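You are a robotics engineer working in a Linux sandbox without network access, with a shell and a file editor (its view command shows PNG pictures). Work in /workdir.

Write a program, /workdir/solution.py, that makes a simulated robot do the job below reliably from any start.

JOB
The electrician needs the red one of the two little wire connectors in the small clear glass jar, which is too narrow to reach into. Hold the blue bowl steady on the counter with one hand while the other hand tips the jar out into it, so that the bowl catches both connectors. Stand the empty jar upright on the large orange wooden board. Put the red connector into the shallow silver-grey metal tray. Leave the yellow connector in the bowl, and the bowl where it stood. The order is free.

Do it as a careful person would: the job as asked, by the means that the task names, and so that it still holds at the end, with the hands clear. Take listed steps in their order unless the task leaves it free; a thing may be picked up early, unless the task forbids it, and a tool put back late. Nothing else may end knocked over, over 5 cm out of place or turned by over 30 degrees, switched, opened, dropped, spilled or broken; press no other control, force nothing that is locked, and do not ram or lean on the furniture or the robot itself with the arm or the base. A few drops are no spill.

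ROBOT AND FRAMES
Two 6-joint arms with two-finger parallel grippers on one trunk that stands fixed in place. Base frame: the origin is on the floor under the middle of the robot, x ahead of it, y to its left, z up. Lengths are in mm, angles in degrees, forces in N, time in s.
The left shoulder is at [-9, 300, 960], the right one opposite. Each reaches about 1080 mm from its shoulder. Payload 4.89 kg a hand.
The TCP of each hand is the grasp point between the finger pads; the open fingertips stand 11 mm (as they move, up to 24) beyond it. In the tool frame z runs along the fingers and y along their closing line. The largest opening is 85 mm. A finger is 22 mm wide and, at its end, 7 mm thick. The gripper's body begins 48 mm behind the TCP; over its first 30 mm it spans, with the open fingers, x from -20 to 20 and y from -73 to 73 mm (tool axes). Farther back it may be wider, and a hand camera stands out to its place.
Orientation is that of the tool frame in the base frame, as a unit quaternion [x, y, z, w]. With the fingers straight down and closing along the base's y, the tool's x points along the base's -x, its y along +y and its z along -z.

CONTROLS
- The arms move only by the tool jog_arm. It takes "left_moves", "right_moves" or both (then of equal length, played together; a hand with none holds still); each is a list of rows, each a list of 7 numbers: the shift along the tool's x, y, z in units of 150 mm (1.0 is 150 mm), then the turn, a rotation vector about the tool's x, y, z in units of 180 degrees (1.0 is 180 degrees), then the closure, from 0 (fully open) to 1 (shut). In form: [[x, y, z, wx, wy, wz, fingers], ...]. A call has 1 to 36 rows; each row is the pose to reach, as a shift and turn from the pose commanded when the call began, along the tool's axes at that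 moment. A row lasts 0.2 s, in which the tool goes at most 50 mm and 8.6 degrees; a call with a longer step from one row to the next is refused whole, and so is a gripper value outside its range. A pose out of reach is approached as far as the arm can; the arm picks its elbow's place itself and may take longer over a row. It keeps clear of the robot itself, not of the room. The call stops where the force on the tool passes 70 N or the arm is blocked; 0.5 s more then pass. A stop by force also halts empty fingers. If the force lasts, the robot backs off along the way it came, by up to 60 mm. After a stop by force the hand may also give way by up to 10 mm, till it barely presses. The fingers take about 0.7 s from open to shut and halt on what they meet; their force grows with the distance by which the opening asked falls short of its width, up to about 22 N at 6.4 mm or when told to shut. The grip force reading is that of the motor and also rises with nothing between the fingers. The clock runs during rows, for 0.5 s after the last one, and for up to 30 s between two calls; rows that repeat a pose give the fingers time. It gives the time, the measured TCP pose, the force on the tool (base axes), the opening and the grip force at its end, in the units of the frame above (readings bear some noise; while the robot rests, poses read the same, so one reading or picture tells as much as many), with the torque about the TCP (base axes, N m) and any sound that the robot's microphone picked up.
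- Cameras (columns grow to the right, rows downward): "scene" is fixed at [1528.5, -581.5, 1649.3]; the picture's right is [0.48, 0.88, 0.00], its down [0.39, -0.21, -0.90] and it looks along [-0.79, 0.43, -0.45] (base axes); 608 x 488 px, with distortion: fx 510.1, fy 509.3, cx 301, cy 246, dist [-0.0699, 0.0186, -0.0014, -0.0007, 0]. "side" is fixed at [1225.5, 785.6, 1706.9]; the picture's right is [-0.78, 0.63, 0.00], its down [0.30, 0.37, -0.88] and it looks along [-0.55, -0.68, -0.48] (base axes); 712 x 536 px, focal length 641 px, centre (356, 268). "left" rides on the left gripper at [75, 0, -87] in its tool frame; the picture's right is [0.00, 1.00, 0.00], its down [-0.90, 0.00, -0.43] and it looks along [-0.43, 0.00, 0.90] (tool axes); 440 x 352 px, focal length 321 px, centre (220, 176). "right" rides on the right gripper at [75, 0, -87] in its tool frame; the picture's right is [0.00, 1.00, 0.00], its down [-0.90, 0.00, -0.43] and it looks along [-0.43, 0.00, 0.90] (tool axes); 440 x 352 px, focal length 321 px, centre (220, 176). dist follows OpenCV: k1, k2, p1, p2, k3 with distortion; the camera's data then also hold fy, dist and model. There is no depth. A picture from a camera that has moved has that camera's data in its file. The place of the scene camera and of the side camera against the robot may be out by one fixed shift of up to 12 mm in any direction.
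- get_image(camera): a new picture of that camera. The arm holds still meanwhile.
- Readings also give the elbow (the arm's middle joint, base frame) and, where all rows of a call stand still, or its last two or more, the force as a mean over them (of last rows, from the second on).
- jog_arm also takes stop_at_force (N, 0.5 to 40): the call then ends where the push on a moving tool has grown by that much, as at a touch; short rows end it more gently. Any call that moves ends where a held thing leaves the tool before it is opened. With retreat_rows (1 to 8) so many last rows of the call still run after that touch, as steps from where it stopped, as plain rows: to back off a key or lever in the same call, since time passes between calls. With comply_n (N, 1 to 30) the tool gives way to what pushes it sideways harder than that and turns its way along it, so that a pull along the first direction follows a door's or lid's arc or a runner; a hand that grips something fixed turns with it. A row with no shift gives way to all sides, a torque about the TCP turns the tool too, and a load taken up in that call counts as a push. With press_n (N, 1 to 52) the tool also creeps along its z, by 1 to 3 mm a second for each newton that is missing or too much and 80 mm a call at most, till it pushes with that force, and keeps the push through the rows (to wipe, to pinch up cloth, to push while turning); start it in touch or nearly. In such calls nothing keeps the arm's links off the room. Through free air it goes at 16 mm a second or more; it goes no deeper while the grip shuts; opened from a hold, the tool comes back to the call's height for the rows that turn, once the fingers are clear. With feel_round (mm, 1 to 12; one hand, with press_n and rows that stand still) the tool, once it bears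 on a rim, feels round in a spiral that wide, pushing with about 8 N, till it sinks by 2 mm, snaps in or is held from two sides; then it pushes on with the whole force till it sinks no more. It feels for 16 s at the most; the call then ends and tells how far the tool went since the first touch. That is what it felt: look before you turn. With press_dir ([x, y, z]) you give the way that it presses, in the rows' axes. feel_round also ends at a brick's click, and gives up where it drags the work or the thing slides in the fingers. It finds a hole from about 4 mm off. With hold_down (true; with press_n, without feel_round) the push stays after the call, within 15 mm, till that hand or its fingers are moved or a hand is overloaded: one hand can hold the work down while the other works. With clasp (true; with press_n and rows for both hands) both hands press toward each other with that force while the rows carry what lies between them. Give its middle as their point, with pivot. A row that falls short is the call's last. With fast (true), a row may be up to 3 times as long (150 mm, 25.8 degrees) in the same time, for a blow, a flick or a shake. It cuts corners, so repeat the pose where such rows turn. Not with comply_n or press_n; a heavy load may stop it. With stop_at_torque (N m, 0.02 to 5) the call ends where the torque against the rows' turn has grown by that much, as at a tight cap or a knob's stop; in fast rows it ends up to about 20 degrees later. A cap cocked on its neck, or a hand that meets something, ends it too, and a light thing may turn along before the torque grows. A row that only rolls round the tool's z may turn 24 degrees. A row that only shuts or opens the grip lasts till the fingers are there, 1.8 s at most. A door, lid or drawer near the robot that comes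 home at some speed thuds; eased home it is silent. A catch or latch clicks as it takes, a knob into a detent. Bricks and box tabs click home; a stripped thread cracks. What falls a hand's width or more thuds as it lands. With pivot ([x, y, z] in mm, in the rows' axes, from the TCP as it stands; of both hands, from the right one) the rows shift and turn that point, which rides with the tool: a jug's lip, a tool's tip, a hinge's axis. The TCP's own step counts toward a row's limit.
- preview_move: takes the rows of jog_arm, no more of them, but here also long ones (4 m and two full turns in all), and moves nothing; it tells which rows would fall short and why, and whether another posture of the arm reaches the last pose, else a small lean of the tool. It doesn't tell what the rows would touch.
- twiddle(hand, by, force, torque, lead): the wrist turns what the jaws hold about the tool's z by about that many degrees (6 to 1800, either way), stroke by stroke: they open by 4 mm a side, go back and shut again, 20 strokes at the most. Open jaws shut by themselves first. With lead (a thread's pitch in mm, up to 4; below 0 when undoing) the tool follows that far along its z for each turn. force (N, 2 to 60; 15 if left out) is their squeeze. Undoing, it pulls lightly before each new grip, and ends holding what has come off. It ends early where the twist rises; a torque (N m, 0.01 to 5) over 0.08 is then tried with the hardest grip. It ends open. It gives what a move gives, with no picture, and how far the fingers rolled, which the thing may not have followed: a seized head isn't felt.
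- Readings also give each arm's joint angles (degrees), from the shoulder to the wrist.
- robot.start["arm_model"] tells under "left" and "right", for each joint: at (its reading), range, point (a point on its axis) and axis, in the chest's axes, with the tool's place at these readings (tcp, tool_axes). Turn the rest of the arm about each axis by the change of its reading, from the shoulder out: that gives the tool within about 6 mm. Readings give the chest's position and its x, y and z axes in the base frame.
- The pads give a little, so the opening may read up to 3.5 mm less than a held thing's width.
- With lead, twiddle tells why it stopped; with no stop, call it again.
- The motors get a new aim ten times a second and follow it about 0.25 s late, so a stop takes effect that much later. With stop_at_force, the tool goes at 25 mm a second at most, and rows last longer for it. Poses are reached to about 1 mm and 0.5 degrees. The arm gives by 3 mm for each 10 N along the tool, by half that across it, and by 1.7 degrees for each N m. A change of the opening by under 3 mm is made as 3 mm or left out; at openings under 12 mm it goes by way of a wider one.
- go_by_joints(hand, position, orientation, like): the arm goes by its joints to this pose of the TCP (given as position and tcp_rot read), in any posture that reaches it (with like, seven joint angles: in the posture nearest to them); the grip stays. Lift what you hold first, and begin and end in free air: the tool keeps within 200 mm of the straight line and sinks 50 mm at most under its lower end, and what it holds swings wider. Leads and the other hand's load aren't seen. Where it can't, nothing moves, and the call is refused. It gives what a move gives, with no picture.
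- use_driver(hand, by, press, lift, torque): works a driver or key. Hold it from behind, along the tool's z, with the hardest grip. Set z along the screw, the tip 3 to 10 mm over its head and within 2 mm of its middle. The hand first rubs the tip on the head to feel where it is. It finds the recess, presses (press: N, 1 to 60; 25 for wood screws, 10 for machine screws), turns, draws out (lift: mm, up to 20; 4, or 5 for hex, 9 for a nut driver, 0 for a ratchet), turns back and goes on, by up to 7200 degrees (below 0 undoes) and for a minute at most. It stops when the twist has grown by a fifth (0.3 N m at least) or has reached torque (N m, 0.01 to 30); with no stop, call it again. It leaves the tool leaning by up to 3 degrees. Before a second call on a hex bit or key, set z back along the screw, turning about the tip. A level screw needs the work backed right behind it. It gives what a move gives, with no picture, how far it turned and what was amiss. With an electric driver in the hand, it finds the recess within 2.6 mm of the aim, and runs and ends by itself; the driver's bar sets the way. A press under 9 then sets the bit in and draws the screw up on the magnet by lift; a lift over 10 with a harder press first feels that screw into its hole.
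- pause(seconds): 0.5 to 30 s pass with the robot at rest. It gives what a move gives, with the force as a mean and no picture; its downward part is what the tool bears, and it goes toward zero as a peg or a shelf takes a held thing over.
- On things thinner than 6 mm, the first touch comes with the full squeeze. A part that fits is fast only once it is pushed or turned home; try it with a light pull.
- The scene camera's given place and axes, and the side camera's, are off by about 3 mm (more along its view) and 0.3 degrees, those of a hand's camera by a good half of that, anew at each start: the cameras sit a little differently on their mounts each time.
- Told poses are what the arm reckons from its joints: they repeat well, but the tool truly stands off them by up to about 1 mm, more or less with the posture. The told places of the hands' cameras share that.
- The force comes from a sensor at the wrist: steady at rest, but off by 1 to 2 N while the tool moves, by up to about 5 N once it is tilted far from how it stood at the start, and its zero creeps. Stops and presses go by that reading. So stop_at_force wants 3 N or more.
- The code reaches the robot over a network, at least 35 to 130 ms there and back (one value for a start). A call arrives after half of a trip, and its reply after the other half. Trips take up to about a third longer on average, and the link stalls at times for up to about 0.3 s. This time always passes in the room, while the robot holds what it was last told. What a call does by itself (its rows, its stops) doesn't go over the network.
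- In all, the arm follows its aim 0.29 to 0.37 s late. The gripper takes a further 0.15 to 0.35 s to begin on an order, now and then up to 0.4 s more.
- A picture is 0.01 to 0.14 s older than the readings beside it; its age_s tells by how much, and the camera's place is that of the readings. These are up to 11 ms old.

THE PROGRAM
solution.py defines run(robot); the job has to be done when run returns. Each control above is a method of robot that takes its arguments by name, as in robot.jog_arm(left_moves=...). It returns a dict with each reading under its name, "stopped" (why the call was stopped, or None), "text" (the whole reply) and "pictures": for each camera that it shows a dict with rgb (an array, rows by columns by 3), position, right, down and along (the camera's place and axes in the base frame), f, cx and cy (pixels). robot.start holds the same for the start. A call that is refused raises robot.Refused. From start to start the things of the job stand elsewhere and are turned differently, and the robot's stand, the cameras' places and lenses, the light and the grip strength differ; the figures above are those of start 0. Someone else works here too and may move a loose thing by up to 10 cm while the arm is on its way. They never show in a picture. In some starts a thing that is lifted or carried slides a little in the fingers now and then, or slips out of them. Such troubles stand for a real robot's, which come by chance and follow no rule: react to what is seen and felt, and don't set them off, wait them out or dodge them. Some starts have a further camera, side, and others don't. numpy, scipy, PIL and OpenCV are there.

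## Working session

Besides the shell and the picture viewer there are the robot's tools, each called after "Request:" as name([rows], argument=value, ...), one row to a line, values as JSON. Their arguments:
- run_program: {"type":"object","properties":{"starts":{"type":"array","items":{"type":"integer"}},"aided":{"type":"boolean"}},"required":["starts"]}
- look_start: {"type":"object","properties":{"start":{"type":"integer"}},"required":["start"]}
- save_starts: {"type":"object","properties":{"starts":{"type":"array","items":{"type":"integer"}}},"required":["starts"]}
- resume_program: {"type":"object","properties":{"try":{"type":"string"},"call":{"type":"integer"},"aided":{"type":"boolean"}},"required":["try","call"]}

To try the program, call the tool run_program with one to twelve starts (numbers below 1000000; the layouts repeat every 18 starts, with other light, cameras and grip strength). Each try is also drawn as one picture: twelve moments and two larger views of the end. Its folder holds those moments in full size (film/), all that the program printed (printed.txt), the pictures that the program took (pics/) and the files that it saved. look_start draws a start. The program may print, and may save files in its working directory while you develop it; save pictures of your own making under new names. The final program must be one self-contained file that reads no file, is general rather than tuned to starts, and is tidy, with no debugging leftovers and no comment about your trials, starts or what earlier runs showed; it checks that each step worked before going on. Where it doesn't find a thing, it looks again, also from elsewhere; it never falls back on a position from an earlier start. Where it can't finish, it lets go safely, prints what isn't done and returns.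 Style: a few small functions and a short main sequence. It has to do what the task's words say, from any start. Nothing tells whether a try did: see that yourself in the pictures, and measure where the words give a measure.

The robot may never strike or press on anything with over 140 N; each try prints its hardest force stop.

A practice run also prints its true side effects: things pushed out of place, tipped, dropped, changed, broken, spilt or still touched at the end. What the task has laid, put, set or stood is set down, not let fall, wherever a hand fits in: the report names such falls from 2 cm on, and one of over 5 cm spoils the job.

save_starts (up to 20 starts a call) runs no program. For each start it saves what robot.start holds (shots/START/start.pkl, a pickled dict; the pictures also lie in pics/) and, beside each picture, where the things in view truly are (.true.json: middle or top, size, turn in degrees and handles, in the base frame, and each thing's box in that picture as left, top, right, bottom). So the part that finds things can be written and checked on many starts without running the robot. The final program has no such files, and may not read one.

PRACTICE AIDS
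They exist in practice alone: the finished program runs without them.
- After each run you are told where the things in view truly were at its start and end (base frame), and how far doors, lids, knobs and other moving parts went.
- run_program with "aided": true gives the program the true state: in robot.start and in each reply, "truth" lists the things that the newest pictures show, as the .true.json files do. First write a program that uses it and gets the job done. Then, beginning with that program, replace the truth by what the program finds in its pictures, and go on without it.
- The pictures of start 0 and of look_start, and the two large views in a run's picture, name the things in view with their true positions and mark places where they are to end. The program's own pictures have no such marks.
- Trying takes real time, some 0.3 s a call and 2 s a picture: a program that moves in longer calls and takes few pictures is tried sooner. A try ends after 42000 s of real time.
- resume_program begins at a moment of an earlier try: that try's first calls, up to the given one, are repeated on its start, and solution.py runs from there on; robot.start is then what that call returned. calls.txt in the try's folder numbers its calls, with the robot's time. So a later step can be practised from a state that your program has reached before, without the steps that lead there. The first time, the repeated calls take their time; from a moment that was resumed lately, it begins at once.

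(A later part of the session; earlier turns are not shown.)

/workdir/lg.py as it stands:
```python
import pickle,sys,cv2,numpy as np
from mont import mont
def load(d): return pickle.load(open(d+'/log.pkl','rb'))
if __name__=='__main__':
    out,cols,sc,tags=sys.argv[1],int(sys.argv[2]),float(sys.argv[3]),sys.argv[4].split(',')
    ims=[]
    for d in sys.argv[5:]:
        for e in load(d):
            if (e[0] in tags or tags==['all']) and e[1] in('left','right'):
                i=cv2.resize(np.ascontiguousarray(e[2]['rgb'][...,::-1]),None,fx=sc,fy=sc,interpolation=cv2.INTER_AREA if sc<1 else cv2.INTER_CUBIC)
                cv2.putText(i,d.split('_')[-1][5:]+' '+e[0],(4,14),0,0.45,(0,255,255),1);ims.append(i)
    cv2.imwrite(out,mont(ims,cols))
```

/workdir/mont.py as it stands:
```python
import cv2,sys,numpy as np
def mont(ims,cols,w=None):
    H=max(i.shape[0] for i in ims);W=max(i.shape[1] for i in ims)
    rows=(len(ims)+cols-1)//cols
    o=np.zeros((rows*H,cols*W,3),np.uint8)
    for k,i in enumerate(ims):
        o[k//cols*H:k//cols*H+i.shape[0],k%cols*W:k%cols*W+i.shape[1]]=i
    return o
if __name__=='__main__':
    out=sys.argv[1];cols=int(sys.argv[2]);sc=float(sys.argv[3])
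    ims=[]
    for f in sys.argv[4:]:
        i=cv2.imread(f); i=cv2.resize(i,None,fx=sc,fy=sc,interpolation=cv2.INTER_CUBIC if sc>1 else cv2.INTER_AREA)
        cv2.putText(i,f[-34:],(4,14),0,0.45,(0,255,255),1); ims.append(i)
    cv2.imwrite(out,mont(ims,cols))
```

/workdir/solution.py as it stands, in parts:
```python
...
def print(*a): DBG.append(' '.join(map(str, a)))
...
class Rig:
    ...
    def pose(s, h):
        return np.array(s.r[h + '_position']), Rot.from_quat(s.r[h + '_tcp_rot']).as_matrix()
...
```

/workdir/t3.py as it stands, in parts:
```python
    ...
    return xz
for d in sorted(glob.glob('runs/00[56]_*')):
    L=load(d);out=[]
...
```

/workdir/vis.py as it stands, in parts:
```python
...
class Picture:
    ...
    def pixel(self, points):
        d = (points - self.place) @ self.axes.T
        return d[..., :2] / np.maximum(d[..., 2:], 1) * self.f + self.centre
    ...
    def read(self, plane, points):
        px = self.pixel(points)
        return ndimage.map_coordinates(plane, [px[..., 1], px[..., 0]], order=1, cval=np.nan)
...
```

View /workdir/v/a.png

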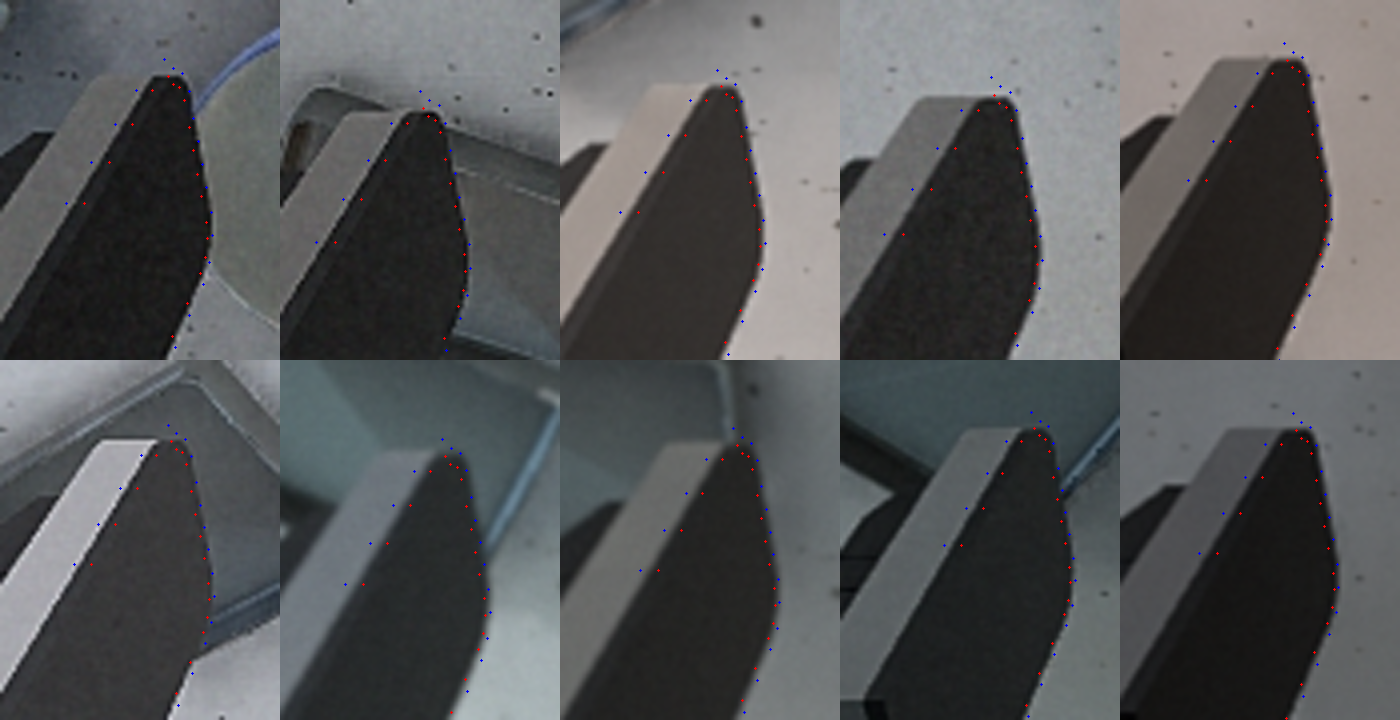

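```bash
cd /workdir && cat > t4.py <<'E'
import glob
from vis import *
from lg import load
from mont import mont
ims=[]
for d in sorted(glob.glob('runs/00[56]_*')):
  for tag in('inbowl','prepick'):
    es=[e for e in load(d) if e[0]==tag]
    if not es: continue
    e=es[0];pic=Picture(e[2])
    c=np.mean([t['centre'] for t in e[3] if 'wire' in t['name']],0)
    s=40 if tag=='inbowl' else 66
    im=cv2.getRectSubPix(np.ascontiguousarray(pic.rgb[...,::-1]),(2*s,2*s),tuple(pic.pixel(c)))
    im=cv2.resize(np.clip(im*1.3,0,255).astype(np.uint8),(240,240),interpolation=cv2.INTER_CUBIC)
    cv2.putText(im,d[-7:],(4,14),0,0.45,(0,255,255),1);ims.append(im)
cv2.imwrite('v/a.png',mont(ims,6))
E
python t4.py
```

```text
(no output)
```

View /workdir/v/a.png

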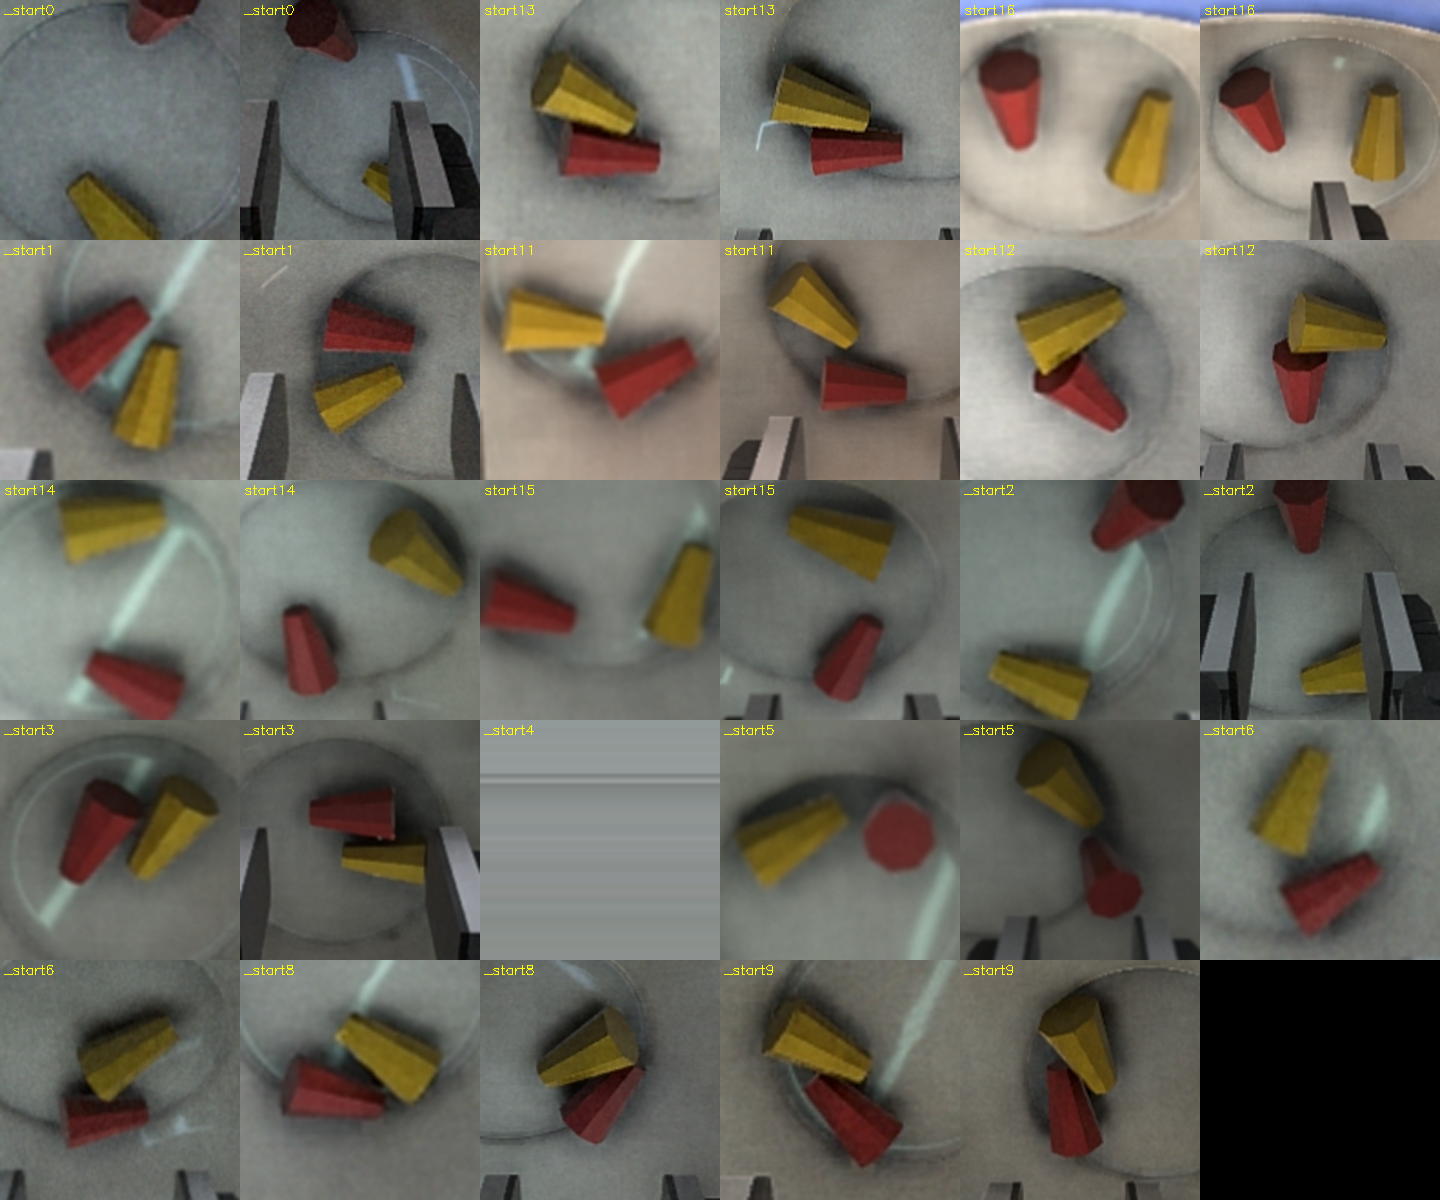

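```bash
cd /workdir && cat > t5.py <<'E'
import glob,collections
from vis import *
from lg import load
S=collections.defaultdict(list)
for d in sorted(glob.glob('runs/00[56]_*')):
    cast={}
    L=load(d)
    for e in L:
        if e[1]=='scene':continue
        if e[0]=='survey': cast[e[1]]=Picture(e[2]).cast
    W=[t for e in L[:5] for t in e[3] if 'wire' in t['name']]
    for e in L:
        if e[0] not in('survey','jarhigh','jarpre','jarat','inbowl','end'):continue
        p=Picture(e[2],cast[e[1]])
        if e[0] in('inbowl','end'):
            P=[np.array(t['centre']) for t in e[3] if 'wire' in t['name']]
        else:
            J=[t for x in L[:5] for t in x[3] if 'jar' in t['name']][0]['centre'];P=[np.array([J[0],J[1]+s,1076]) for s in(8,-8)]
        for c in P:
            px=p.pixel(c)
            if not(10<px[0]<430 and 10<px[1]<200):continue
            a,b=[float(np.mean(q[int(px[1])-1:int(px[1])+2,int(px[0])-1:int(px[0])+2])) for q in(p.red,p.yellow)]
            S[e[0]+e[1][0],'red' if a>b else 'yel'].append((a,b))
        if e[0]=='survey' and e[1]=='left':
            c=np.array([t for x in L[:5] for t in x[3] if 'board' in t['name']][0]['centre']);px=p.pixel(c)
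            if 10<px[0]<430 and 10<px[1]<200 or abs(px[0]-220)<100: S['board',''].append((p.read(p.red,c[None])[0],p.read(p.yellow,c[None])[0]))
for k,v in sorted(S.items()): print(k,len(v),np.nanmin(v,0).round(2),np.nanmedian(v,0).round(2),np.nanmax(v,0).round(2))
E
python t5.py
```

```text
('board', '') 16 [0.3  0.56] [0.33 0.6 ] [0.35 0.69]
('endr', 'red') 11 [ 0.95 -0.02] [1.16 0.03] [1.25 0.05]
('inbowlr', 'red') 28 [0.54 0.01] [0.93 0.06] [1.06 0.11]
('inbowlr', 'yel') 28 [0.15 1.04] [0.21 1.21] [0.24 1.38]
('jaratl', 'red') 15 [ 0.21 -0.03] [0.29 0.  ] [0.45 0.02]
('jaratl', 'yel') 15 [0.08 0.1 ] [0.12 0.2 ] [0.14 0.32]
('jarhighl', 'red') 15 [ 0.28 -0.02] [0.33 0.  ] [0.4  0.02]
('jarhighl', 'yel') 15 [0.11 0.2 ] [0.13 0.28] [0.17 0.43]
('jarprel', 'red') 15 [ 0.24 -0.02] [0.34 0.  ] [0.47 0.01]
('jarprel', 'yel') 15 [0.09 0.13] [0.12 0.24] [0.16 0.33]
('surveyl', 'red') 7 [ 0.23 -0.02] [0.29 0.  ] [0.38 0.02]
('surveyl', 'yel') 7 [0.09 0.17] [0.11 0.21] [0.15 0.24]
('surveyr', 'red') 10 [ 0.09 -0.01] [0.15 0.02] [0.23 0.04]
('surveyr', 'yel') 10 [0.06 0.08] [0.11 0.19] [0.14 0.32]
```

```bash
cd /workdir && cp solution.py aided_old.py && cat > core.py <<'E'
"""Tip the jar out into the bowl, stand it on the board, put the red connector in the tray.

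The left hand handles the jar; the right hand holds the bowl and then sorts the connectors.
Things are found with the hand cameras. Lengths are in mm, angles in degrees, and a pose is
a pair of position and rotation matrix in the base frame.
"""
import itertools

import cv2
import numpy as np
from scipy import ndimage
from scipy.optimize import least_squares
from scipy.spatial.transform import Rotation

X, Y, Z = np.eye(3)
ARM_BASE = {'left': np.array([60, 420, 960.0]), 'right': np.array([60, -420, 960.0])}
CAMERA = np.array([75, 0, -87.0])           # in the tool frame
SIGHT = np.array([-0.29, 0, 0.957])         # a line of sight that passes clear of the fingers
COUNTER = 1060.0                            # all heights below are over the counter
BOARD_TOP, TRAY_FLOOR, TRAY_RIM, BOWL_RIM, JAR_TOP, JAR_GRIP = 32, 4, 22, 68, 85, 50
TRAY_HALF = np.array([75, 55])
BOWL_WALL = ([33, 36.7, 42.4, 48.3, 54, 62, 68, 71, 80, 81], [8, 10, 15, 22, 29, 41, 56, 68, 68, 0])
LOOKOUTS = {'left': [(540, 150), (620, 430), (660, 100), (520, 600), (420, 280)],
            'right': [(580, -170), (560, -560), (660, -380), (620, -40), (420, -380)]}
# Roll and lean of the tool, and the place of the jar's mouth: beyond, left of and over the bowl.
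POUR = [(0, 55, -70, 55, 185), (50, 60, -45, 35, 160), (90, 63, -18, 15, 130),
        (113, 65, -5, 8, 115), (130, 68, -3, 8, 108), (142, 71, -3, 8, 105), (160, 72, -12, 22, 115)]


class Setback(Exception):
    """A move was cut short or its check failed; the step may be tried again."""


class GiveUp(Exception):
    """The job cannot be finished."""


# ---------------------------------------------------------------- geometry

def turn(axis, angle):
    return Rotation.from_rotvec(np.radians(angle) * axis).as_matrix()


def aim(yaw, lean=0, tilt=0, roll=0):
    """Fingers down, leaning outward along yaw, tilted sideways and rolled about themselves."""
    return turn(Z, yaw) @ turn(X, tilt) @ turn(Y, 180 - lean) @ turn(Z, roll)


def toward(yaw):
    a = np.radians(yaw)
    return np.stack([np.cos(a), np.sin(a), 0 * a], -1)


def at(place, height=0):
    """The point(s) at this height over a place given by x and y."""
    place = np.asarray(place, float)
    return np.stack(np.broadcast_arrays(place[..., 0], place[..., 1], COUNTER + height), -1)


def apart(a, b):
    return np.linalg.norm(np.asarray(a)[..., :2] - np.asarray(b)[..., :2], axis=-1)


def heading(hand, place):
    return np.degrees(np.arctan2(*(place[:2] - ARM_BASE[hand][:2])[::-1]))


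def spare_reach(hand, position, rotation):
    """How far the arm is from being stretched out in this pose."""
    wrist = position - 242 * rotation[:, 2] - ARM_BASE[hand]
    offset = np.arcsin(134 / np.hypot(*wrist[:2])) * (1 if hand == 'left' else -1)
    normal = toward(np.degrees(np.arctan2(wrist[1], wrist[0]) + offset) + 90)
    link = np.cross(rotation[:, 2], normal)
    end = wrist - 100 * link / np.linalg.norm(link)
    return 817 - np.linalg.norm(end - end @ normal * normal)


def over(hand, point, offset, lean=0, roll=0):
    """The most upright pose in reach that has the point at this offset in the tool frame."""
    for lean in range(lean, 60, 4):
        rotation = aim(heading(hand, point), lean, roll=roll)
        if spare_reach(hand, point - rotation @ offset, rotation) > 20:
            break
    return point - rotation @ offset, rotation


def fingertip(opening):
    """How far the fingertips stand beyond the TCP."""
    return np.sqrt(57.5 ** 2 - (opening / 2 - 5.7) ** 2) - 33


def fingers(opening):
    """Corners of the two fingers with their links, in the tool frame."""
    y, z = opening / 2, fingertip(opening)
    half = np.array([(11, y, z), (11, y + 7.5, z), (11, y + 16, z - 33), (15, y + 35, z - 48),
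                     (22, 73, -58), (22, y, -48)])
    finger = np.r_[half, half * [-1, 1, 1]]
    return np.array([finger, finger * [1, -1, 1]])


def cone(middle, axis, rings=2):
    """Points on the surface of a connector, from its wide end to its narrow one."""
    side = np.cross(axis, [0.01, 0.02, 1])
    side /= np.linalg.norm(side)
    ring = toward(np.arange(0, 360, 22.5))[:, :2] @ [side, np.cross(axis, side)]
    return np.concatenate([middle + 12 * t * axis + (5.95 - 1.85 * t) * ring for t in np.linspace(-1, 1, rings)])


def inside_tray(tray, points):
    """How far points lie inside the tray's outline."""
    local = (at(points) - at(tray)) @ turn(Z, tray[2])
    return (TRAY_HALF - np.abs(local[..., :2])).min(-1)


def ground(places, points):
    """Height of the counter, the bowl or the tray under points, in the base frame."""
    bowl = np.interp(apart(points, places['bowl']), *BOWL_WALL)
    tray = np.interp(inside_tray(places['tray'], points), [-5, -4, 7, 9], [0, TRAY_RIM, TRAY_RIM, TRAY_FLOOR])
    return COUNTER + np.maximum(bowl, tray)


# ---------------------------------------------------------------- seeing

class Picture:
    """A hand camera's picture as planes of brightness, redness and yellowness (logarithms)."""

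    def __init__(self, data, cast=None, shift=0):
        self.place = np.array(data['position']) + shift
        self.axes = np.array([data['right'], data['down'], data['along']], float)
        self.f, self.centre = data['f'], np.array([data['cx'], data['cy']]) - 0.5
        log = np.log(cv2.GaussianBlur(data['rgb'].astype(np.float32), (0, 0), 0.9) + 4)
        self.cast = np.median(-np.diff(log), axis=(0, 1)) if cast is None else cast
        self.red, self.yellow = np.moveaxis(-np.diff(log) - self.cast, -1, 0)
        self.light = log.mean(-1)

    def hide(self, corners):
        mask = np.zeros(self.light.shape, np.uint8)
        cv2.fillConvexPoly(mask, cv2.convexHull(self.pixel(corners).astype(np.int32)), 1)
        for plane in (self.red, self.yellow, self.light):
            plane[mask > 0] = np.nan

    def pixel(self, points):
        local = (points - self.place) @ self.axes.T
        return local[..., :2] / np.maximum(local[..., 2:], 1) * self.f + self.centre

    def point(self, pixel, height):
        ray = np.append((pixel - self.centre) / self.f, 1) @ self.axes
        return self.place + ray * (COUNTER + height - self.place[2]) / min(ray[2], -0.01)

    def read(self, plane, points):
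        return ndimage.map_coordinates(plane, np.moveaxis(self.pixel(points), -1, 0)[::-1], order=1, cval=np.nan)

    def edge(self, plane, inner, outer, contrast):
        """From -1 to 1: how clearly the plane rises across the visible part of an outline."""
        rise = np.tanh((self.read(plane, outer) - self.read(plane, inner)) / contrast)
        return np.nansum(rise, -1) / np.maximum(np.isfinite(rise).sum(-1), 0.6 * rise.shape[-1])

    def orange(self):
        return (self.red > 0.17) & (self.yellow > 0.33) & (self.yellow > self.red)

    def patches(self, colour, level):
        """Pixels of each red or yellow patch of a connector's size, the largest first."""
        own, other = (self.red, 2 * self.yellow) if colour == 'red' else (self.yellow, self.red)
        labels, _ = ndimage.label((own > level) & (own > other))
        found = []
        for rows, columns in ndimage.value_indices(labels, ignore_value=0).values():
            pixels = np.c_[columns, rows]
            scale = (self.point(pixels.mean(0), 14) - self.place) @ self.axes[2] / self.f
            if len(pixels) > 12 and len(pixels) * scale ** 2 > 35 and np.ptp(pixels, axis=0).max() * scale < 38:
                found.append(pixels)
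        return sorted(found, key=len, reverse=True)


def search(score, guess, span, cell):
    """The best parameters and their score, on three ever finer grids round the guess."""
    best, span, cell = np.array([guess, span, cell], float)
    for _ in range(3):
        steps = np.meshgrid(*[np.arange(-s, s + c / 2, c) for s, c in zip(span, cell)])
        grid = best + np.stack(steps, -1).reshape(-1, 1, len(best))
        values = np.concatenate([score(part) for part in np.array_split(grid, len(grid) // 5000 + 1)])
        best, span, cell = grid[values.argmax(), 0], cell, cell / 3
    return best, values.max()


def mount_error(picture, position, rotation, opening):
    """How far the camera sits off its told place (tool frame), from the outline of the dark pads."""
    def outline(grow):
        corner = toward(np.linspace(0, 90, 4)) * (4 + grow) + [7, -4, 0]
        rim = [*corner[1:, :2], *(corner[:, :2] * [-1, 1]), *[(x, grow) for x in (-4, -1, 1, 4)],
               *[(-11 - grow, z) for z in (-8, -12, -16, -20)]]
        pad = [(x, 0, z) for x, z in rim] + [(11, 1.4 + grow, z) for z in (-5, -10, -15, -20)]
        pad = np.array(pad) + [0, opening / 2, fingertip(opening)]
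        return position + np.r_[pad, pad * [1, -1, 1]] @ rotation.T

    def score(shift):
        return picture.edge(picture.light, outline(-0.7) - shift @ rotation.T, outline(0.7) - shift @ rotation.T, 1)

    shift, value = search(score, [0, 0, 0], [7, 7, 9], [0.7, 0.7, 0.7])
    return shift if value > 0.25 else np.zeros(3)


def find_bowl(picture):
    """The middle of the circle where the cream inside meets the blue rim."""
    blue = np.where(picture.orange() | (picture.red > 0.25), np.nan, -picture.red - picture.yellow)
    ring = toward(np.arange(0, 360, 6))

    def score(v):
        return picture.edge(blue, at(v, BOWL_RIM) + 70.5 * ring, at(v, BOWL_RIM) + 74.5 * ring, 0.15)

    place, value = search(score, picture.point(picture.centre - [0, 40], BOWL_RIM)[:2], [240, 270], [3, 3])
    picture.value = value
    return place if value > 0.4 else None


def find_tray(picture):
    """Middle and yaw of the dark-edged rectangle of the tray's size."""
    light = np.where(picture.orange(), np.nan, picture.light)
    normal = np.repeat([[1, 0], [-1, 0], [0, 1], [0, -1]], 8, axis=0)
    rim = (normal + np.tile(np.linspace(-0.8, 0.8, 8), 4)[:, None] * np.abs(normal[:, ::-1])) * TRAY_HALF

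    def score(v):
        inner, outer = (at(v, 18) + e[:, :1] * toward(v[..., 2]) + e[:, 1:] * toward(v[..., 2] + 90)
                        for e in (rim - 4 * normal, rim + 8 * normal))
        return np.nan_to_num(np.tanh((picture.read(light, outer) - picture.read(light, inner)) / 0.15)).mean(-1)

    guess = [*picture.point(picture.centre - [0, 40], 0)[:2], 90]
    place, value = search(score, guess, [260, 300, 90], [7, 7, 9])
    picture.value = value
    return place if value > 0.68 else None


def find_board(picture):
    """The roomiest spot on the orange board."""
    steps = np.arange(-320, 320, 4)
    grid = picture.point(picture.centre, BOARD_TOP) + steps[:, None, None] * X + steps[:, None] * Y
    wood = picture.orange()
    if not wood.any():
        return None
    wood &= picture.light > np.median(picture.light[wood]) - 0.45
    room = 4 * ndimage.distance_transform_edt(ndimage.binary_closing(picture.read(wood * 1.0, grid) > 0.5))
    picture.value = room.max()
    return grid.reshape(-1, 3)[room.argmax(), :2] if room.max() > 60 else None


def find_jar(picture):
    """The glass hardly shows, so this is the middle of the red and yellow pair inside it."""
    reds, yellows = ([picture.point(p.mean(0), 15) for p in picture.patches(colour, level)]
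                     for colour, level in (('red', 0.12), ('yellow', 0.1)))
    for red, yellow in itertools.product(reds, yellows):
        middle = (red + yellow) / 2
        round_it = picture.read(picture.orange() | (picture.red > 0.5), middle + 12 * toward(np.arange(0, 360, 30)))
        if apart(red, yellow) < 30:
            return middle[:2]
    return None
E
cat > t6.py <<'E'
import glob,time,sys
import numpy as np
from core import *
from lg import load
def pics(d):
    L=load(d);cast={};mount={}
    for h,k in(('right',3),('left',4)):
        e=L[k];r=e[4];p=np.array(r[h+'_position']);R=Rotation.from_quat(r[h+'_tcp_rot']).as_matrix()
        P=Picture(e[2]);cast[h]=P.cast;mount[h]=mount_error(P,p,R,r[h+'_opening'])
    for e in L[1:]:
        h=e[1];r=e[4];p=np.array(r[h+'_position']);R=Rotation.from_quat(r[h+'_tcp_rot']).as_matrix()
        P=Picture(e[2],cast[h],R@mount[h])
        for f in fingers(r[h+'_opening']): P.hide(p+f@R.T)
        yield e,P
if __name__=='__main__':
  import collections
  S=collections.defaultdict(list)
  for d in sorted(glob.glob('runs/00[56]_*')):
    K={}
    for e,P in pics(d):
        for t in e[3]:K[t['name']]=t
        if not K.get('drip tray'):
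            for x in load(d)[:5]:
                for t in x[3]:K.setdefault(t['name'],t)
        for n,f,tags in(('cereal bowl',find_bowl,('survey','bowl','prehold','hold')),('drip tray',find_tray,('survey','tray','bowl')),('veneered shelf board',find_board,('survey',)),('small jar',find_jar,('survey','jarhigh','jarpre','bowl'))):
            if e[0] not in tags: continue
            P.value=0;v=f(P);c=np.array(K[n]['centre'])
            err=None if v is None else v[:2]-c[:2]
            kind='none' if v is None else 'ok' if np.linalg.norm(err)<(150 if 'board' in n else 25) else 'WRONG'
            if kind=='WRONG':print(d,n,e[0],e[1],err.round(),P.value)
            S[n,e[0]+'-'+e[1],kind].append([P.value,*([0,0] if v is None else err)])
  for k,v in sorted(S.items()):
    v=np.array(v);print(k,len(v),'val',v[:,0].min().round(2),v[:,0].max().round(2),*(['err',v[:,1:].mean(0).round(1),v[:,1:].std(0).round(1),np.abs(v[:,1:]).max(0).round(1)] if k[2]=='ok' else []))
E
sed -i '/round_it/d' core.py; time python t6.py
```

```text
runs/005_start0 small jar survey left [120. 691.] 0
runs/005_start13 veneered shelf board survey left [ -44. -148.] 61.05735008989499
runs/006_start1 small jar survey left [ 73. 641.] 0
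runs/006_start12 small jar survey left [-174.  173.] 0
runs/006_start2 small jar survey left [ 74. 644.] 0
runs/006_start3 small jar survey left [ 75. 639.] 0
runs/006_start6 small jar survey left [ 74. 643.] 0
runs/006_start8 small jar survey left [ 11. 649.] 0
runs/006_start9 small jar survey left [ 17. 650.] 0
('cereal bowl', 'bowl-right', 'ok') 15 val 0.73 0.86 err [0.4 0.4] [0.6 0.6] [1.2 1.7]
('cereal bowl', 'hold-right', 'none') 15 val 0.17 0.26
('cereal bowl', 'prehold-right', 'ok') 15 val 0.47 0.57 err [1.1 0.8] [1.2 0.5] [3.  2.1]
('cereal bowl', 'survey-left', 'none') 21 val 0.23 0.34
('cereal bowl', 'survey-left', 'ok') 9 val 0.41 0.86 err [-1.3  1.1] [1.3 1.3] [4.3 3.2]
('cereal bowl', 'survey-right', 'none') 15 val 0.14 0.26
('cereal bowl', 'survey-right', 'ok') 15 val 0.56 0.81 err [-0.3  0.1] [1.3 0.6] [2.4 1.2]
('drip tray', 'bowl-right', 'none') 15 val 0.49 0.57
('drip tray', 'survey-left', 'none') 30 val 0.38 0.63
('drip tray', 'survey-right', 'none') 10 val 0.5 0.65
('drip tray', 'survey-right', 'ok') 20 val 0.75 1.0 err [-5.8  0.8] [3.1 6.1] [13.3 12. ]
('drip tray', 'tray-right', 'ok') 14 val 0.7 0.87 err [-4.   1.1] [2.  2.5] [6.6 5. ]
('small jar', 'bowl-right', 'none') 10 val 0 0
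('small jar', 'bowl-right', 'ok') 5 val 0.0 0.0 err [-1.3 -1.1] [0.5 0.8] [2.  2.4]
('small jar', 'jarhigh-left', 'ok') 15 val 0.0 0.0 err [-1.5 -0.3] [0.9 0.6] [3.5 1.8]
('small jar', 'jarpre-left', 'ok') 15 val 0.0 0.0 err [-2.5  0.3] [1.6 1.2] [7.1 2.9]
('small jar', 'survey-left', 'WRONG') 8 val 0.0 0.0
('small jar', 'survey-left', 'none') 4 val 0 0
('small jar', 'survey-left', 'ok') 18 val 0.0 0.0 err [-1.6 -0.1] [0.8 0.8] [2.8 1.4]
('small jar', 'survey-right', 'none') 21 val 0 0
('small jar', 'survey-right', 'ok') 9 val 0.0 0.0 err [-1.7 -1.5] [1.5 0.9] [3.8 2.5]
('veneered shelf board', 'survey-left', 'WRONG') 1 val 61.06 61.06
('veneered shelf board', 'survey-left', 'none') 8 val 44.72 60.0
('veneered shelf board', 'survey-left', 'ok') 21 val 64.0 124.45 err [-20.4 -50.4] [26.4 47.3] [ 50. 141.]
('veneered shelf board', 'survey-right', 'none') 30 val 0.0 20.0
real	1m28.740s
user	1m18.323s
sys	0m10.517s
```

```bash
cd /workdir && python - <<'E'
import re
s=open('core.py').read()
a=s.index('def find_tray');b=s.index('def find_board')
s=s[:a]+'''def find_tray(picture):
    """Middle and yaw of the dark-edged rectangle of the tray's size."""
    light = np.where(picture.orange(), np.nan, picture.light)
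    normal = np.array([[1, 0], [-1, 0], [0, 1], [0, -1]])[:, None]
    rim = (normal + np.linspace(-0.8, 0.8, 8)[:, None] * np.abs(normal[..., ::-1])) * TRAY_HALF

    def score(v):
        v = v[:, None]
        inner, outer = (at(v, 18) + e[..., :1] * toward(v[..., 2]) + e[..., 1:] * toward(v[..., 2] + 90)
                        for e in (rim - 4 * normal, rim + 7 * normal))
        sides = picture.edge(light, inner, outer, 0.15)
        return (sides.mean(-1) + sides.min(-1)) / 2

    guess = [*picture.point(picture.centre - [0, 40], 0)[:2], 90]
    place, value = search(score, guess, [260, 300, 90], [7, 7, 9])
    picture.value = value
    return place if value > 0.6 else None


'''+s[b:]
a=s.index('def find_jar')
s=s[:a]+'''def stands_alone(picture, point):
    """Whether all round this point the picture shows only grey counter or the inside of a vessel."""
    ring = point + 30 * toward(np.arange(0, 360, 15))
    odd = (picture.red > 0.12) | (picture.light < np.nanmedian(picture.light) - 0.7)
    return np.nanmean(picture.read(odd * 1.0, ring)) < 0.15


def find_jar(picture):
    """The glass hardly shows, so this is the middle of the red and yellow pair inside it."""
    reds, yellows = ([picture.point(p.mean(0), 14) for p in picture.patches(colour, level)]
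                     for colour, level in (('red', 0.12), ('yellow', 0.1)))
    for red, yellow in itertools.product(reds, yellows):
        if apart(red, yellow) < 30 and stands_alone(picture, (red + yellow) / 2):
            return (red + yellow)[:2] / 2
    return None
'''
open('core.py','w').write(s)
E
time python t6.py
```

```text
runs/005_start0 drip tray survey left [  22. 1194.] 0.6294212860365709
runs/005_start13 veneered shelf board survey left [ -44. -148.] 61.05735008989499
runs/006_start1 small jar survey left [129. 668.] 0
runs/006_start12 small jar survey left [-174.  173.] 0
runs/006_start2 small jar survey left [120. 664.] 0
runs/006_start6 small jar survey left [122. 664.] 0
('cereal bowl', 'bowl-right', 'ok') 15 val 0.73 0.86 err [0.4 0.4] [0.6 0.6] [1.2 1.7]
('cereal bowl', 'hold-right', 'none') 15 val 0.17 0.26
('cereal bowl', 'prehold-right', 'ok') 15 val 0.47 0.57 err [1.1 0.8] [1.2 0.5] [3.  2.1]
('cereal bowl', 'survey-left', 'none') 21 val 0.23 0.34
('cereal bowl', 'survey-left', 'ok') 9 val 0.41 0.86 err [-1.3  1.1] [1.3 1.3] [4.3 3.2]
('cereal bowl', 'survey-right', 'none') 15 val 0.14 0.26
('cereal bowl', 'survey-right', 'ok') 15 val 0.56 0.81 err [-0.3  0.1] [1.3 0.6] [2.4 1.2]
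('drip tray', 'bowl-right', 'none') 15 val 0.45 0.56
('drip tray', 'survey-left', 'WRONG') 1 val 0.63 0.63
('drip tray', 'survey-left', 'none') 29 val 0.23 0.6
('drip tray', 'survey-right', 'none') 12 val 0.42 0.59
('drip tray', 'survey-right', 'ok') 18 val 0.62 1.0 err [-5.7 -0.2] [3.  5.7] [12.5 12.7]
('drip tray', 'tray-right', 'none') 1 val 0.6 0.6
('drip tray', 'tray-right', 'ok') 13 val 0.65 1.0 err [-2.9  0.4] [4.1 2.3] [9.9 4.7]
('small jar', 'bowl-right', 'none') 10 val 0 0
('small jar', 'bowl-right', 'ok') 5 val 0.0 0.0 err [-1.  -0.2] [0.5 0.9] [1.8 1.5]
('small jar', 'jarhigh-left', 'ok') 15 val 0.0 0.0 err [-0.7 -1. ] [0.9 0.7] [2.6 2.6]
('small jar', 'jarpre-left', 'none') 8 val 0 0
('small jar', 'jarpre-left', 'ok') 7 val 0.0 0.0 err [-0.9 -0.9] [1.8 1.1] [5.  3.1]
('small jar', 'survey-left', 'WRONG') 4 val 0.0 0.0
('small jar', 'survey-left', 'none') 8 val 0 0
('small jar', 'survey-left', 'ok') 18 val 0.0 0.0 err [-1.  -0.3] [0.8 0.9] [2.4 1.9]
('small jar', 'survey-right', 'none') 21 val 0 0
('small jar', 'survey-right', 'ok') 9 val 0.0 0.0 err [-1.2 -0.9] [1.6 0.9] [3.5 1.9]
('veneered shelf board', 'survey-left', 'WRONG') 1 val 61.06 61.06
('veneered shelf board', 'survey-left', 'none') 8 val 44.72 60.0
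('veneered shelf board', 'survey-left', 'ok') 21 val 64.0 124.45 err [-20.4 -50.4] [26.4 47.3] [ 50. 141.]
('veneered shelf board', 'survey-right', 'none') 30 val 0.0 20.0
real	1m34.890s
user	1m23.778s
sys	0m11.174s
```

```bash
cd /workdir && cat > t7.py <<'E'
import glob,pickle
from t6 import *
from mont import mont
import core
C=[]
for d in sorted(glob.glob('runs/00[56]_*')):
    K={}
    for x in load(d)[:5]:
        for t in x[3]:K.setdefault(t['name'],t)
    for e,P in pics(d):
        if e[0] in('survey','tray','bowl','jarhigh','jarpre','prehold','end','inbowl','prepick','stood2'):
            P.rgb=e[2]['rgb'];C.append((d,e[0],e[1],P,K,e[3]))
pickle.dump(C,open('cache.pkl','wb'))
E
python t7.py; cat > t8.py <<'E'
import pickle,cv2
from core import *
import core
from mont import mont
C=pickle.load(open('cache.pkl','rb'))
S=core.search
def spy(*a):
    global last
    last=S(*a);return last
core.search=spy
R=[]
for d,tag,h,P,K,tr in C:
    if tag not in('survey','tray','bowl') or h!='right':continue
    find_tray(P);v,val=last
    ok=apart(v,K['drip tray']['centre'])<25
    im=np.ascontiguousarray(P.rgb[...,::-1])
    q=P.pixel(at(v,18)+(np.array([[1,1,0],[1,-1,0],[-1,-1,0],[-1,1,0]])*[75,55,0])@turn(Z,v[2]).T)
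    cv2.polylines(im,[q.astype(np.int32)],True,(0,255,0) if ok else (0,0,255),1);cv2.putText(im,f'{d[-7:]} {tag} {val:.2f}',(4,14),0,0.5,(0,255,255),1)
    R.append((ok,val,cv2.resize(im,None,fx=.8,fy=.8,interpolation=cv2.INTER_AREA)))
t=sorted([r for r in R if r[0]],key=lambda r:r[1]);f=sorted([r for r in R if not r[0]],key=lambda r:-r[1])
print(np.round([r[1] for r in t],2),np.round([r[1] for r in f],2))
cv2.imwrite('v/a.png',mont([r[2] for r in t[:8]+f[:4]],4))
E
python t8.py
```

```text
[0.47 0.49 0.56 0.59 0.6  0.62 0.65 0.67 0.69 0.72 0.72 0.75 0.78 0.78
 0.8  0.84 0.86 0.88 0.89 0.89 0.89 0.89 0.9  0.94 0.95 0.95 0.95 0.96
 0.97 0.97 0.99 0.99 0.99 0.99 1.   1.  ] [0.56 0.55 0.54 0.54 0.52 0.52 0.51 0.51 0.51 0.51 0.5  0.5  0.5  0.49
 0.48 0.47 0.46 0.46 0.46 0.45 0.45 0.44 0.42]
```

View /workdir/v/a.png

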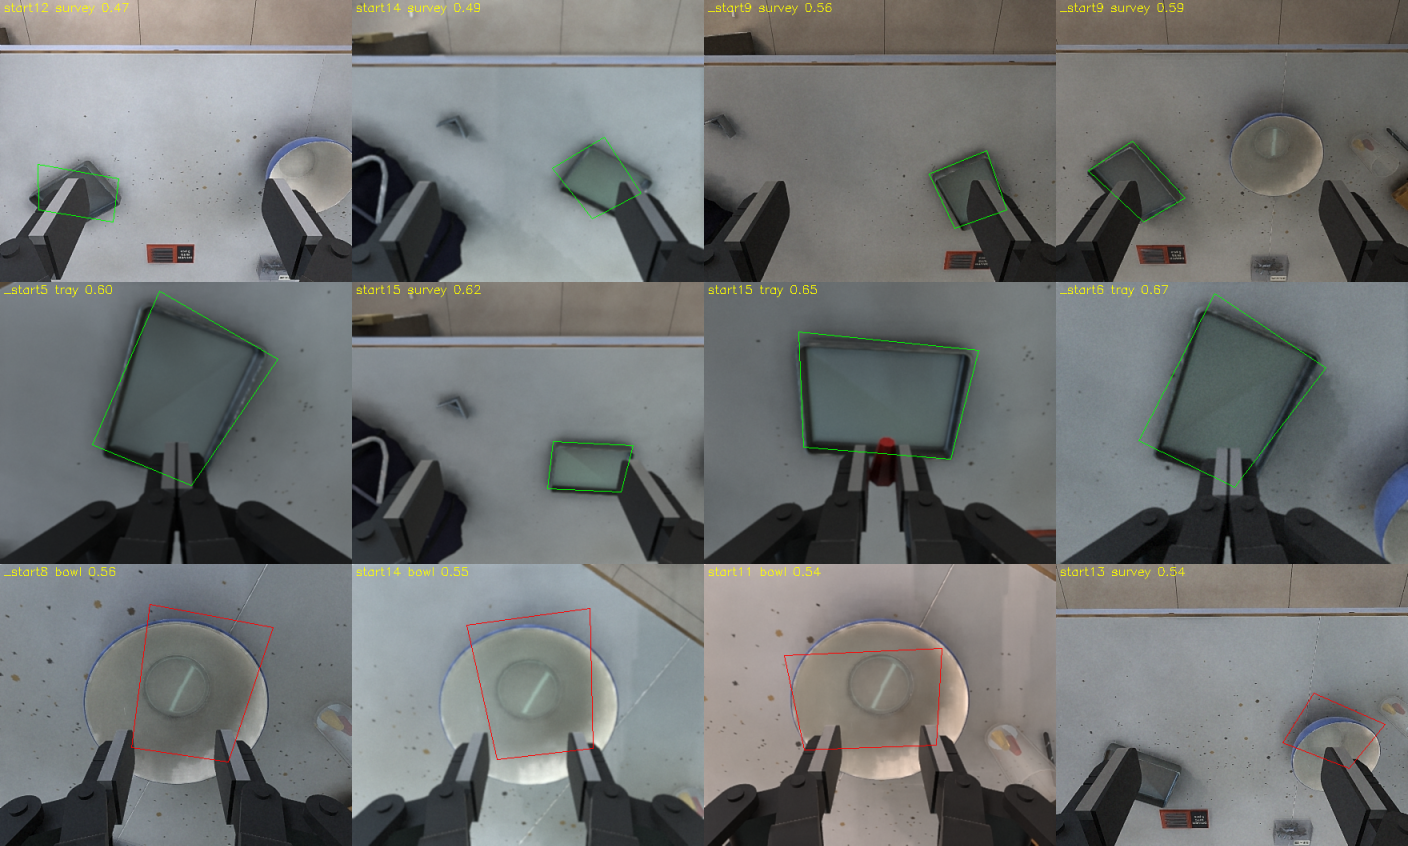

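```bash
cd /workdir && cat > t9.py <<'E'
import pickle,cv2,sys
from core import *
C=[c for c in pickle.load(open('cache.pkl','rb')) if c[1] in('survey','tray','bowl') and c[2]=='right']
normal = np.repeat([[1, 0], [-1, 0], [0, 1], [0, -1]], 8, axis=0)
rim = (normal + np.tile(np.linspace(-0.8, 0.8, 8), 4)[:, None] * np.abs(normal[:, ::-1])) * TRAY_HALF
for hgt,i,o,con,er,bias in eval(sys.argv[1]):
    T=[];F=[];E=[]
    for d,tag,h,P,K,tr in C:
        light=np.where(P.orange()|(np.abs(P.red+P.yellow-.0)>9),np.nan,P.light)
        dark=cv2.erode(light,np.ones((er,er))) if er>1 else light
        def score(v):
            a,b=(at(v,hgt)+e[:,:1]*toward(v[...,2])+e[:,1:]*toward(v[...,2]+90) for e in(rim-i*normal,rim+o*normal))
            r=np.tanh((P.read(light,b)-P.read(dark,a)-bias)/con)
            return np.nansum(r,-1)/np.maximum(np.isfinite(r).sum(-1),.6*32)
        v,val=search(score,[*P.point(P.centre-[0,40],0)[:2],90],[260,300,90] if tag=='survey' else [140,160,90],[7,7,9])
        e=v[:2]-K['drip tray']['centre'][:2]
        (T if np.linalg.norm(e)<25 else F).append(val)
        if tag=='tray':E.append([*e,(v[2]-K['drip tray']['yaw']+90)%180-90])
    print(hgt,i,o,con,er,bias,len(T),np.sort(T)[:6].round(2),np.sort(F)[::-1][:4].round(2),np.mean(E,0).round(1),np.std(E,0).round(1),flush=True)
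E
python t9.py "[(18,4,8,.3,1,0),(12,5,8,.3,1,0),(12,6,8,.15,1,.1),(12,6,10,.15,3,.15)]" & python t9.py "[(12,7,6,.3,1,0),(8,6,10,.3,1,0),(15,7,10,.2,1,.1),(15,7,8,.3,3,.1)]"; wait
```

```text
12 7 6 0.3 1 0 33 [0.66 0.66 0.67 0.68 0.69 0.7 ] [0.66 0.63 0.62 0.6 ] [ 5.8 -8.  -5.6] [25.  16.9 40. ]
18 4 8 0.3 1 0 41 [0.6  0.6  0.76 0.78 0.8  0.8 ] [0.56 0.49 0.47 0.45] [-0.8  0.6  0.6] [2.1 1.2 1.2]
12 5 8 0.3 1 0 39 [0.66 0.72 0.72 0.75 0.76 0.77] [0.57 0.54 0.52 0.51] [-0.8  0.9  0.1] [2.8 1.2 1.2]
8 6 10 0.3 1 0 40 [0.63 0.73 0.74 0.75 0.75 0.77] [0.74 0.58 0.55 0.55] [ 0.4 -2.5  6.4] [ 4.3  6.3 22.4]
15 7 10 0.2 1 0.1 41 [0.64 0.71 0.73 0.75 0.79 0.81] [0.42 0.41 0.39 0.38] [-3.1 -0.1  0.3] [2.1 1.7 0.9]
12 6 8 0.15 1 0.1 38 [0.67 0.68 0.69 0.7  0.73 0.74] [0.61 0.61 0.48 0.45] [-1.5  0.5  0.4] [2.5 2.  1.3]
15 7 8 0.3 3 0.1 40 [0.66 0.69 0.72 0.73 0.74 0.74] [0.58 0.51 0.42 0.4 ] [-3.1  0.6  0.4] [2.5 1.6 1. ]
12 6 10 0.15 3 0.15 41 [0.75 0.79 0.81 0.84 0.85 0.86] [0.5  0.46 0.44 0.33] [-1.5  0.6 -0.3] [2.3 1.5 1.5]/workdir/t9.py:13: RuntimeWarning: overflow encountered in divide
  r=np.tanh((P.read(light,b)-P.read(dark,a)-bias)/con)
```

```bash
cd /workdir && python - <<'E'
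s=open('core.py').read()
a=s.index('def find_tray');b=s.index('def find_board')
s=s[:a]+'''def find_tray(picture):
    """Middle and yaw of the dark-edged rectangle of the tray's size."""
    light = np.where(picture.orange(), np.nan, picture.light)
    normal = np.repeat([[1, 0], [-1, 0], [0, 1], [0, -1]], 8, axis=0)
    rim = (normal + np.tile(np.linspace(-0.8, 0.8, 8), 4)[:, None] * np.abs(normal[:, ::-1])) * TRAY_HALF

    def score(v):
        inner, outer = (at(v, 14) + e[:, :1] * toward(v[..., 2]) + e[:, 1:] * toward(v[..., 2] + 90)
                        for e in (rim - 7 * normal, rim + 10 * normal))
        return picture.edge(light, inner, outer, 0.2, least=0.1)

    guess = [*picture.point(picture.centre - [0, 40], 0)[:2], 90]
    place, value = search(score, guess, [260, 300, 90], [7, 7, 9])
    picture.value = value
    return place if value > 0.55 else None


'''+s[b:]
s=s.replace("def edge(self, plane, inner, outer, contrast):","def edge(self, plane, inner, outer, contrast, least=0):").replace("self.read(plane, inner)) / contrast)","self.read(plane, inner) - least) / contrast)")
open('core.py','w').write(s)
E
cat > t10.py <<'E'
import pickle,collections
from core import *
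S=collections.defaultdict(list)
for d,tag,h,P,K,tr in pickle.load(open('cache.pkl','rb')):
    if tag not in('survey','jarhigh','jarpre','bowl'):continue
    m=np.nanmedian(P.light)
    for r,y in itertools.product(P.patches('red',.12),P.patches('yellow',.1)):
        a,b=P.point(r.mean(0),14),P.point(y.mean(0),14)
        if apart(a,b)>30:continue
        ok=apart((a+b)/2,K['small jar']['centre'])<15
        sc=((a-P.place)@P.axes[2]/P.f)**2
        f=lambda pl,q:np.median(pl[q[:,1],q[:,0]])
        v=[f(P.red,r),f(P.yellow,r),f(P.light,r)-m,len(r)*sc,f(P.red,y),f(P.yellow,y),f(P.light,y)-m,len(y)*sc,apart(a,b)]
        S[ok,tag].append(v)
        if not ok:print(d[-7:],tag,h,a.round()[:2],np.round(v,2))
np.set_printoptions(suppress=True,linewidth=200)
for k,v in S.items():print(k,len(v),'\n',np.min(v,0).round(2),'\n',np.max(v,0).round(2))
E
python t10.py 2>&1 | cut -c1-170 | tail -48
```

```text
_start0 survey left [834. 702.] [ 3.1000e-01  1.1000e-01 -1.1900e+00  9.2620e+01  7.5000e-01  7.8000e-01
 -8.9000e-01  1.1637e+02  2.0850e+01]
_start1 survey left [784. 738.] [ 2.3000e-01  8.0000e-02 -7.2000e-01  1.3803e+02  7.5000e-01  7.8000e-01
 -1.0400e+00  3.7250e+01  8.0400e+00]
_start1 survey left [844. 767.] [ 0.25  0.08 -0.84 51.13  0.74  0.79 -0.96 63.31  9.07]
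start12 survey left [525. 373.] [ 1.3000e-01  5.0000e-02 -3.1000e-01  1.6532e+02  1.8000e-01  2.0000e-01
 -5.7000e-01  5.7710e+01  2.1350e+01]
_start2 survey left [785. 742.] [ 2.4000e-01  8.0000e-02 -5.2000e-01  1.6835e+02  7.3000e-01  7.8000e-01
 -9.1000e-01  1.3955e+02  6.5400e+00]
_start2 survey left [828. 760.] [ 2.4000e-01  8.0000e-02 -6.0000e-01  1.1480e+02  7.9000e-01  8.8000e-01
 -1.1700e+00  1.3872e+02  9.0200e+00]
_start3 survey left [789. 739.] [ 0.23  0.09 -0.37 83.7   0.75  0.82 -1.07 66.08  6.09]
_start6 survey left [786. 740.] [ 2.4000e-01  8.0000e-02 -4.3000e-01  1.2098e+02  7.8000e-01  8.1000e-01
 -1.1300e+00  5.0590e+01  9.0300e+00]
_start6 survey left [834. 760.] [ 0.24  0.1  -0.64 62.27  0.75  0.82 -1.08 52.69  7.72]
_start8 survey left [672. 701.] [ 2.5000e-01  6.0000e-02 -1.1900e+00  1.6647e+02  7.2000e-01  7.3000e-01
 -5.7000e-01  3.9880e+01  2.8800e+00]
_start8 survey left [794. 723.] [ 2.9000e-01  1.0000e-01 -1.0700e+00  1.0961e+02  7.4000e-01  7.7000e-01
 -8.3000e-01  5.9190e+01  1.0390e+01]
_start8 survey left [769. 716.] [ 0.2   0.08 -0.44 77.46  0.74  0.77 -0.83 56.52 16.03]
_start9 survey left [728. 699.] [ 2.5000e-01  7.0000e-02 -1.0000e+00  1.5856e+02  7.5000e-01  7.6000e-01
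 -5.9000e-01  3.7190e+01  3.6100e+00]
_start9 survey left [818. 725.] [ 2.4000e-01  8.0000e-02 -7.2000e-01  1.0843e+02  7.4000e-01  7.6000e-01
 -7.6000e-01  6.4600e+01  1.7980e+01]
_start9 survey left [818. 725.] [ 2.4000e-01  8.0000e-02 -7.2000e-01  1.0843e+02  7.1000e-01  7.5000e-01
 -9.2000e-01  3.6910e+01  1.8430e+01]
_start9 survey left [727. 713.] [ 0.24  0.07 -1.65 52.76  0.75  0.76 -0.59 37.13 10.57]
_start9 survey left [844. 746.] [ 0.27  0.11 -1.4  45.91  0.74  0.76 -0.76 67.66 15.74]
_start9 survey left [844. 746.] [ 0.27  0.11 -1.4  45.91  0.71  0.75 -0.92 38.66 27.58]
_start9 survey left [841. 714.] [ 0.24  0.09 -0.55 36.03  0.74  0.76 -0.76 67.25 24.84]
_start9 survey left [841. 714.] [ 0.24  0.09 -0.55 36.03  0.71  0.75 -0.92 38.43  7.95]
(np.False_, 'survey') 20 
 [ 0.13  0.05 -1.65 36.03  0.18  0.2  -1.17 36.91  2.88] 
 [  0.31   0.11  -0.31 168.35   0.79   0.88  -0.57 139.55  27.58]
(np.True_, 'survey') 28 
 [  0.15  -0.02  -0.52 149.56   0.06   0.14  -0.35 148.74  15.64] 
 [  0.28   0.03  -0.19 308.35   0.12   0.23  -0.04 335.9   19.18]
(np.True_, 'jarhigh') 15 
 [  0.27  -0.01  -0.66 284.68   0.1    0.18  -0.47 184.57  17.16] 
 [  0.35   0.02  -0.47 328.71   0.14   0.3   -0.23 239.75  18.9 ]
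(np.True_, 'jarpre') 15 
 [  0.25  -0.02  -0.59 298.91   0.09   0.14  -0.4  148.43  18.06] 
 [  0.34   0.01  -0.37 358.56   0.14   0.29  -0.12 237.46  22.5 ]
(np.True_, 'bowl') 5 
 [  0.17  -0.    -0.65 137.02   0.1    0.2   -0.5  298.05  18.52] 
 [  0.32   0.04  -0.18 210.36   0.13   0.28  -0.06 362.22  20.7 ]
```

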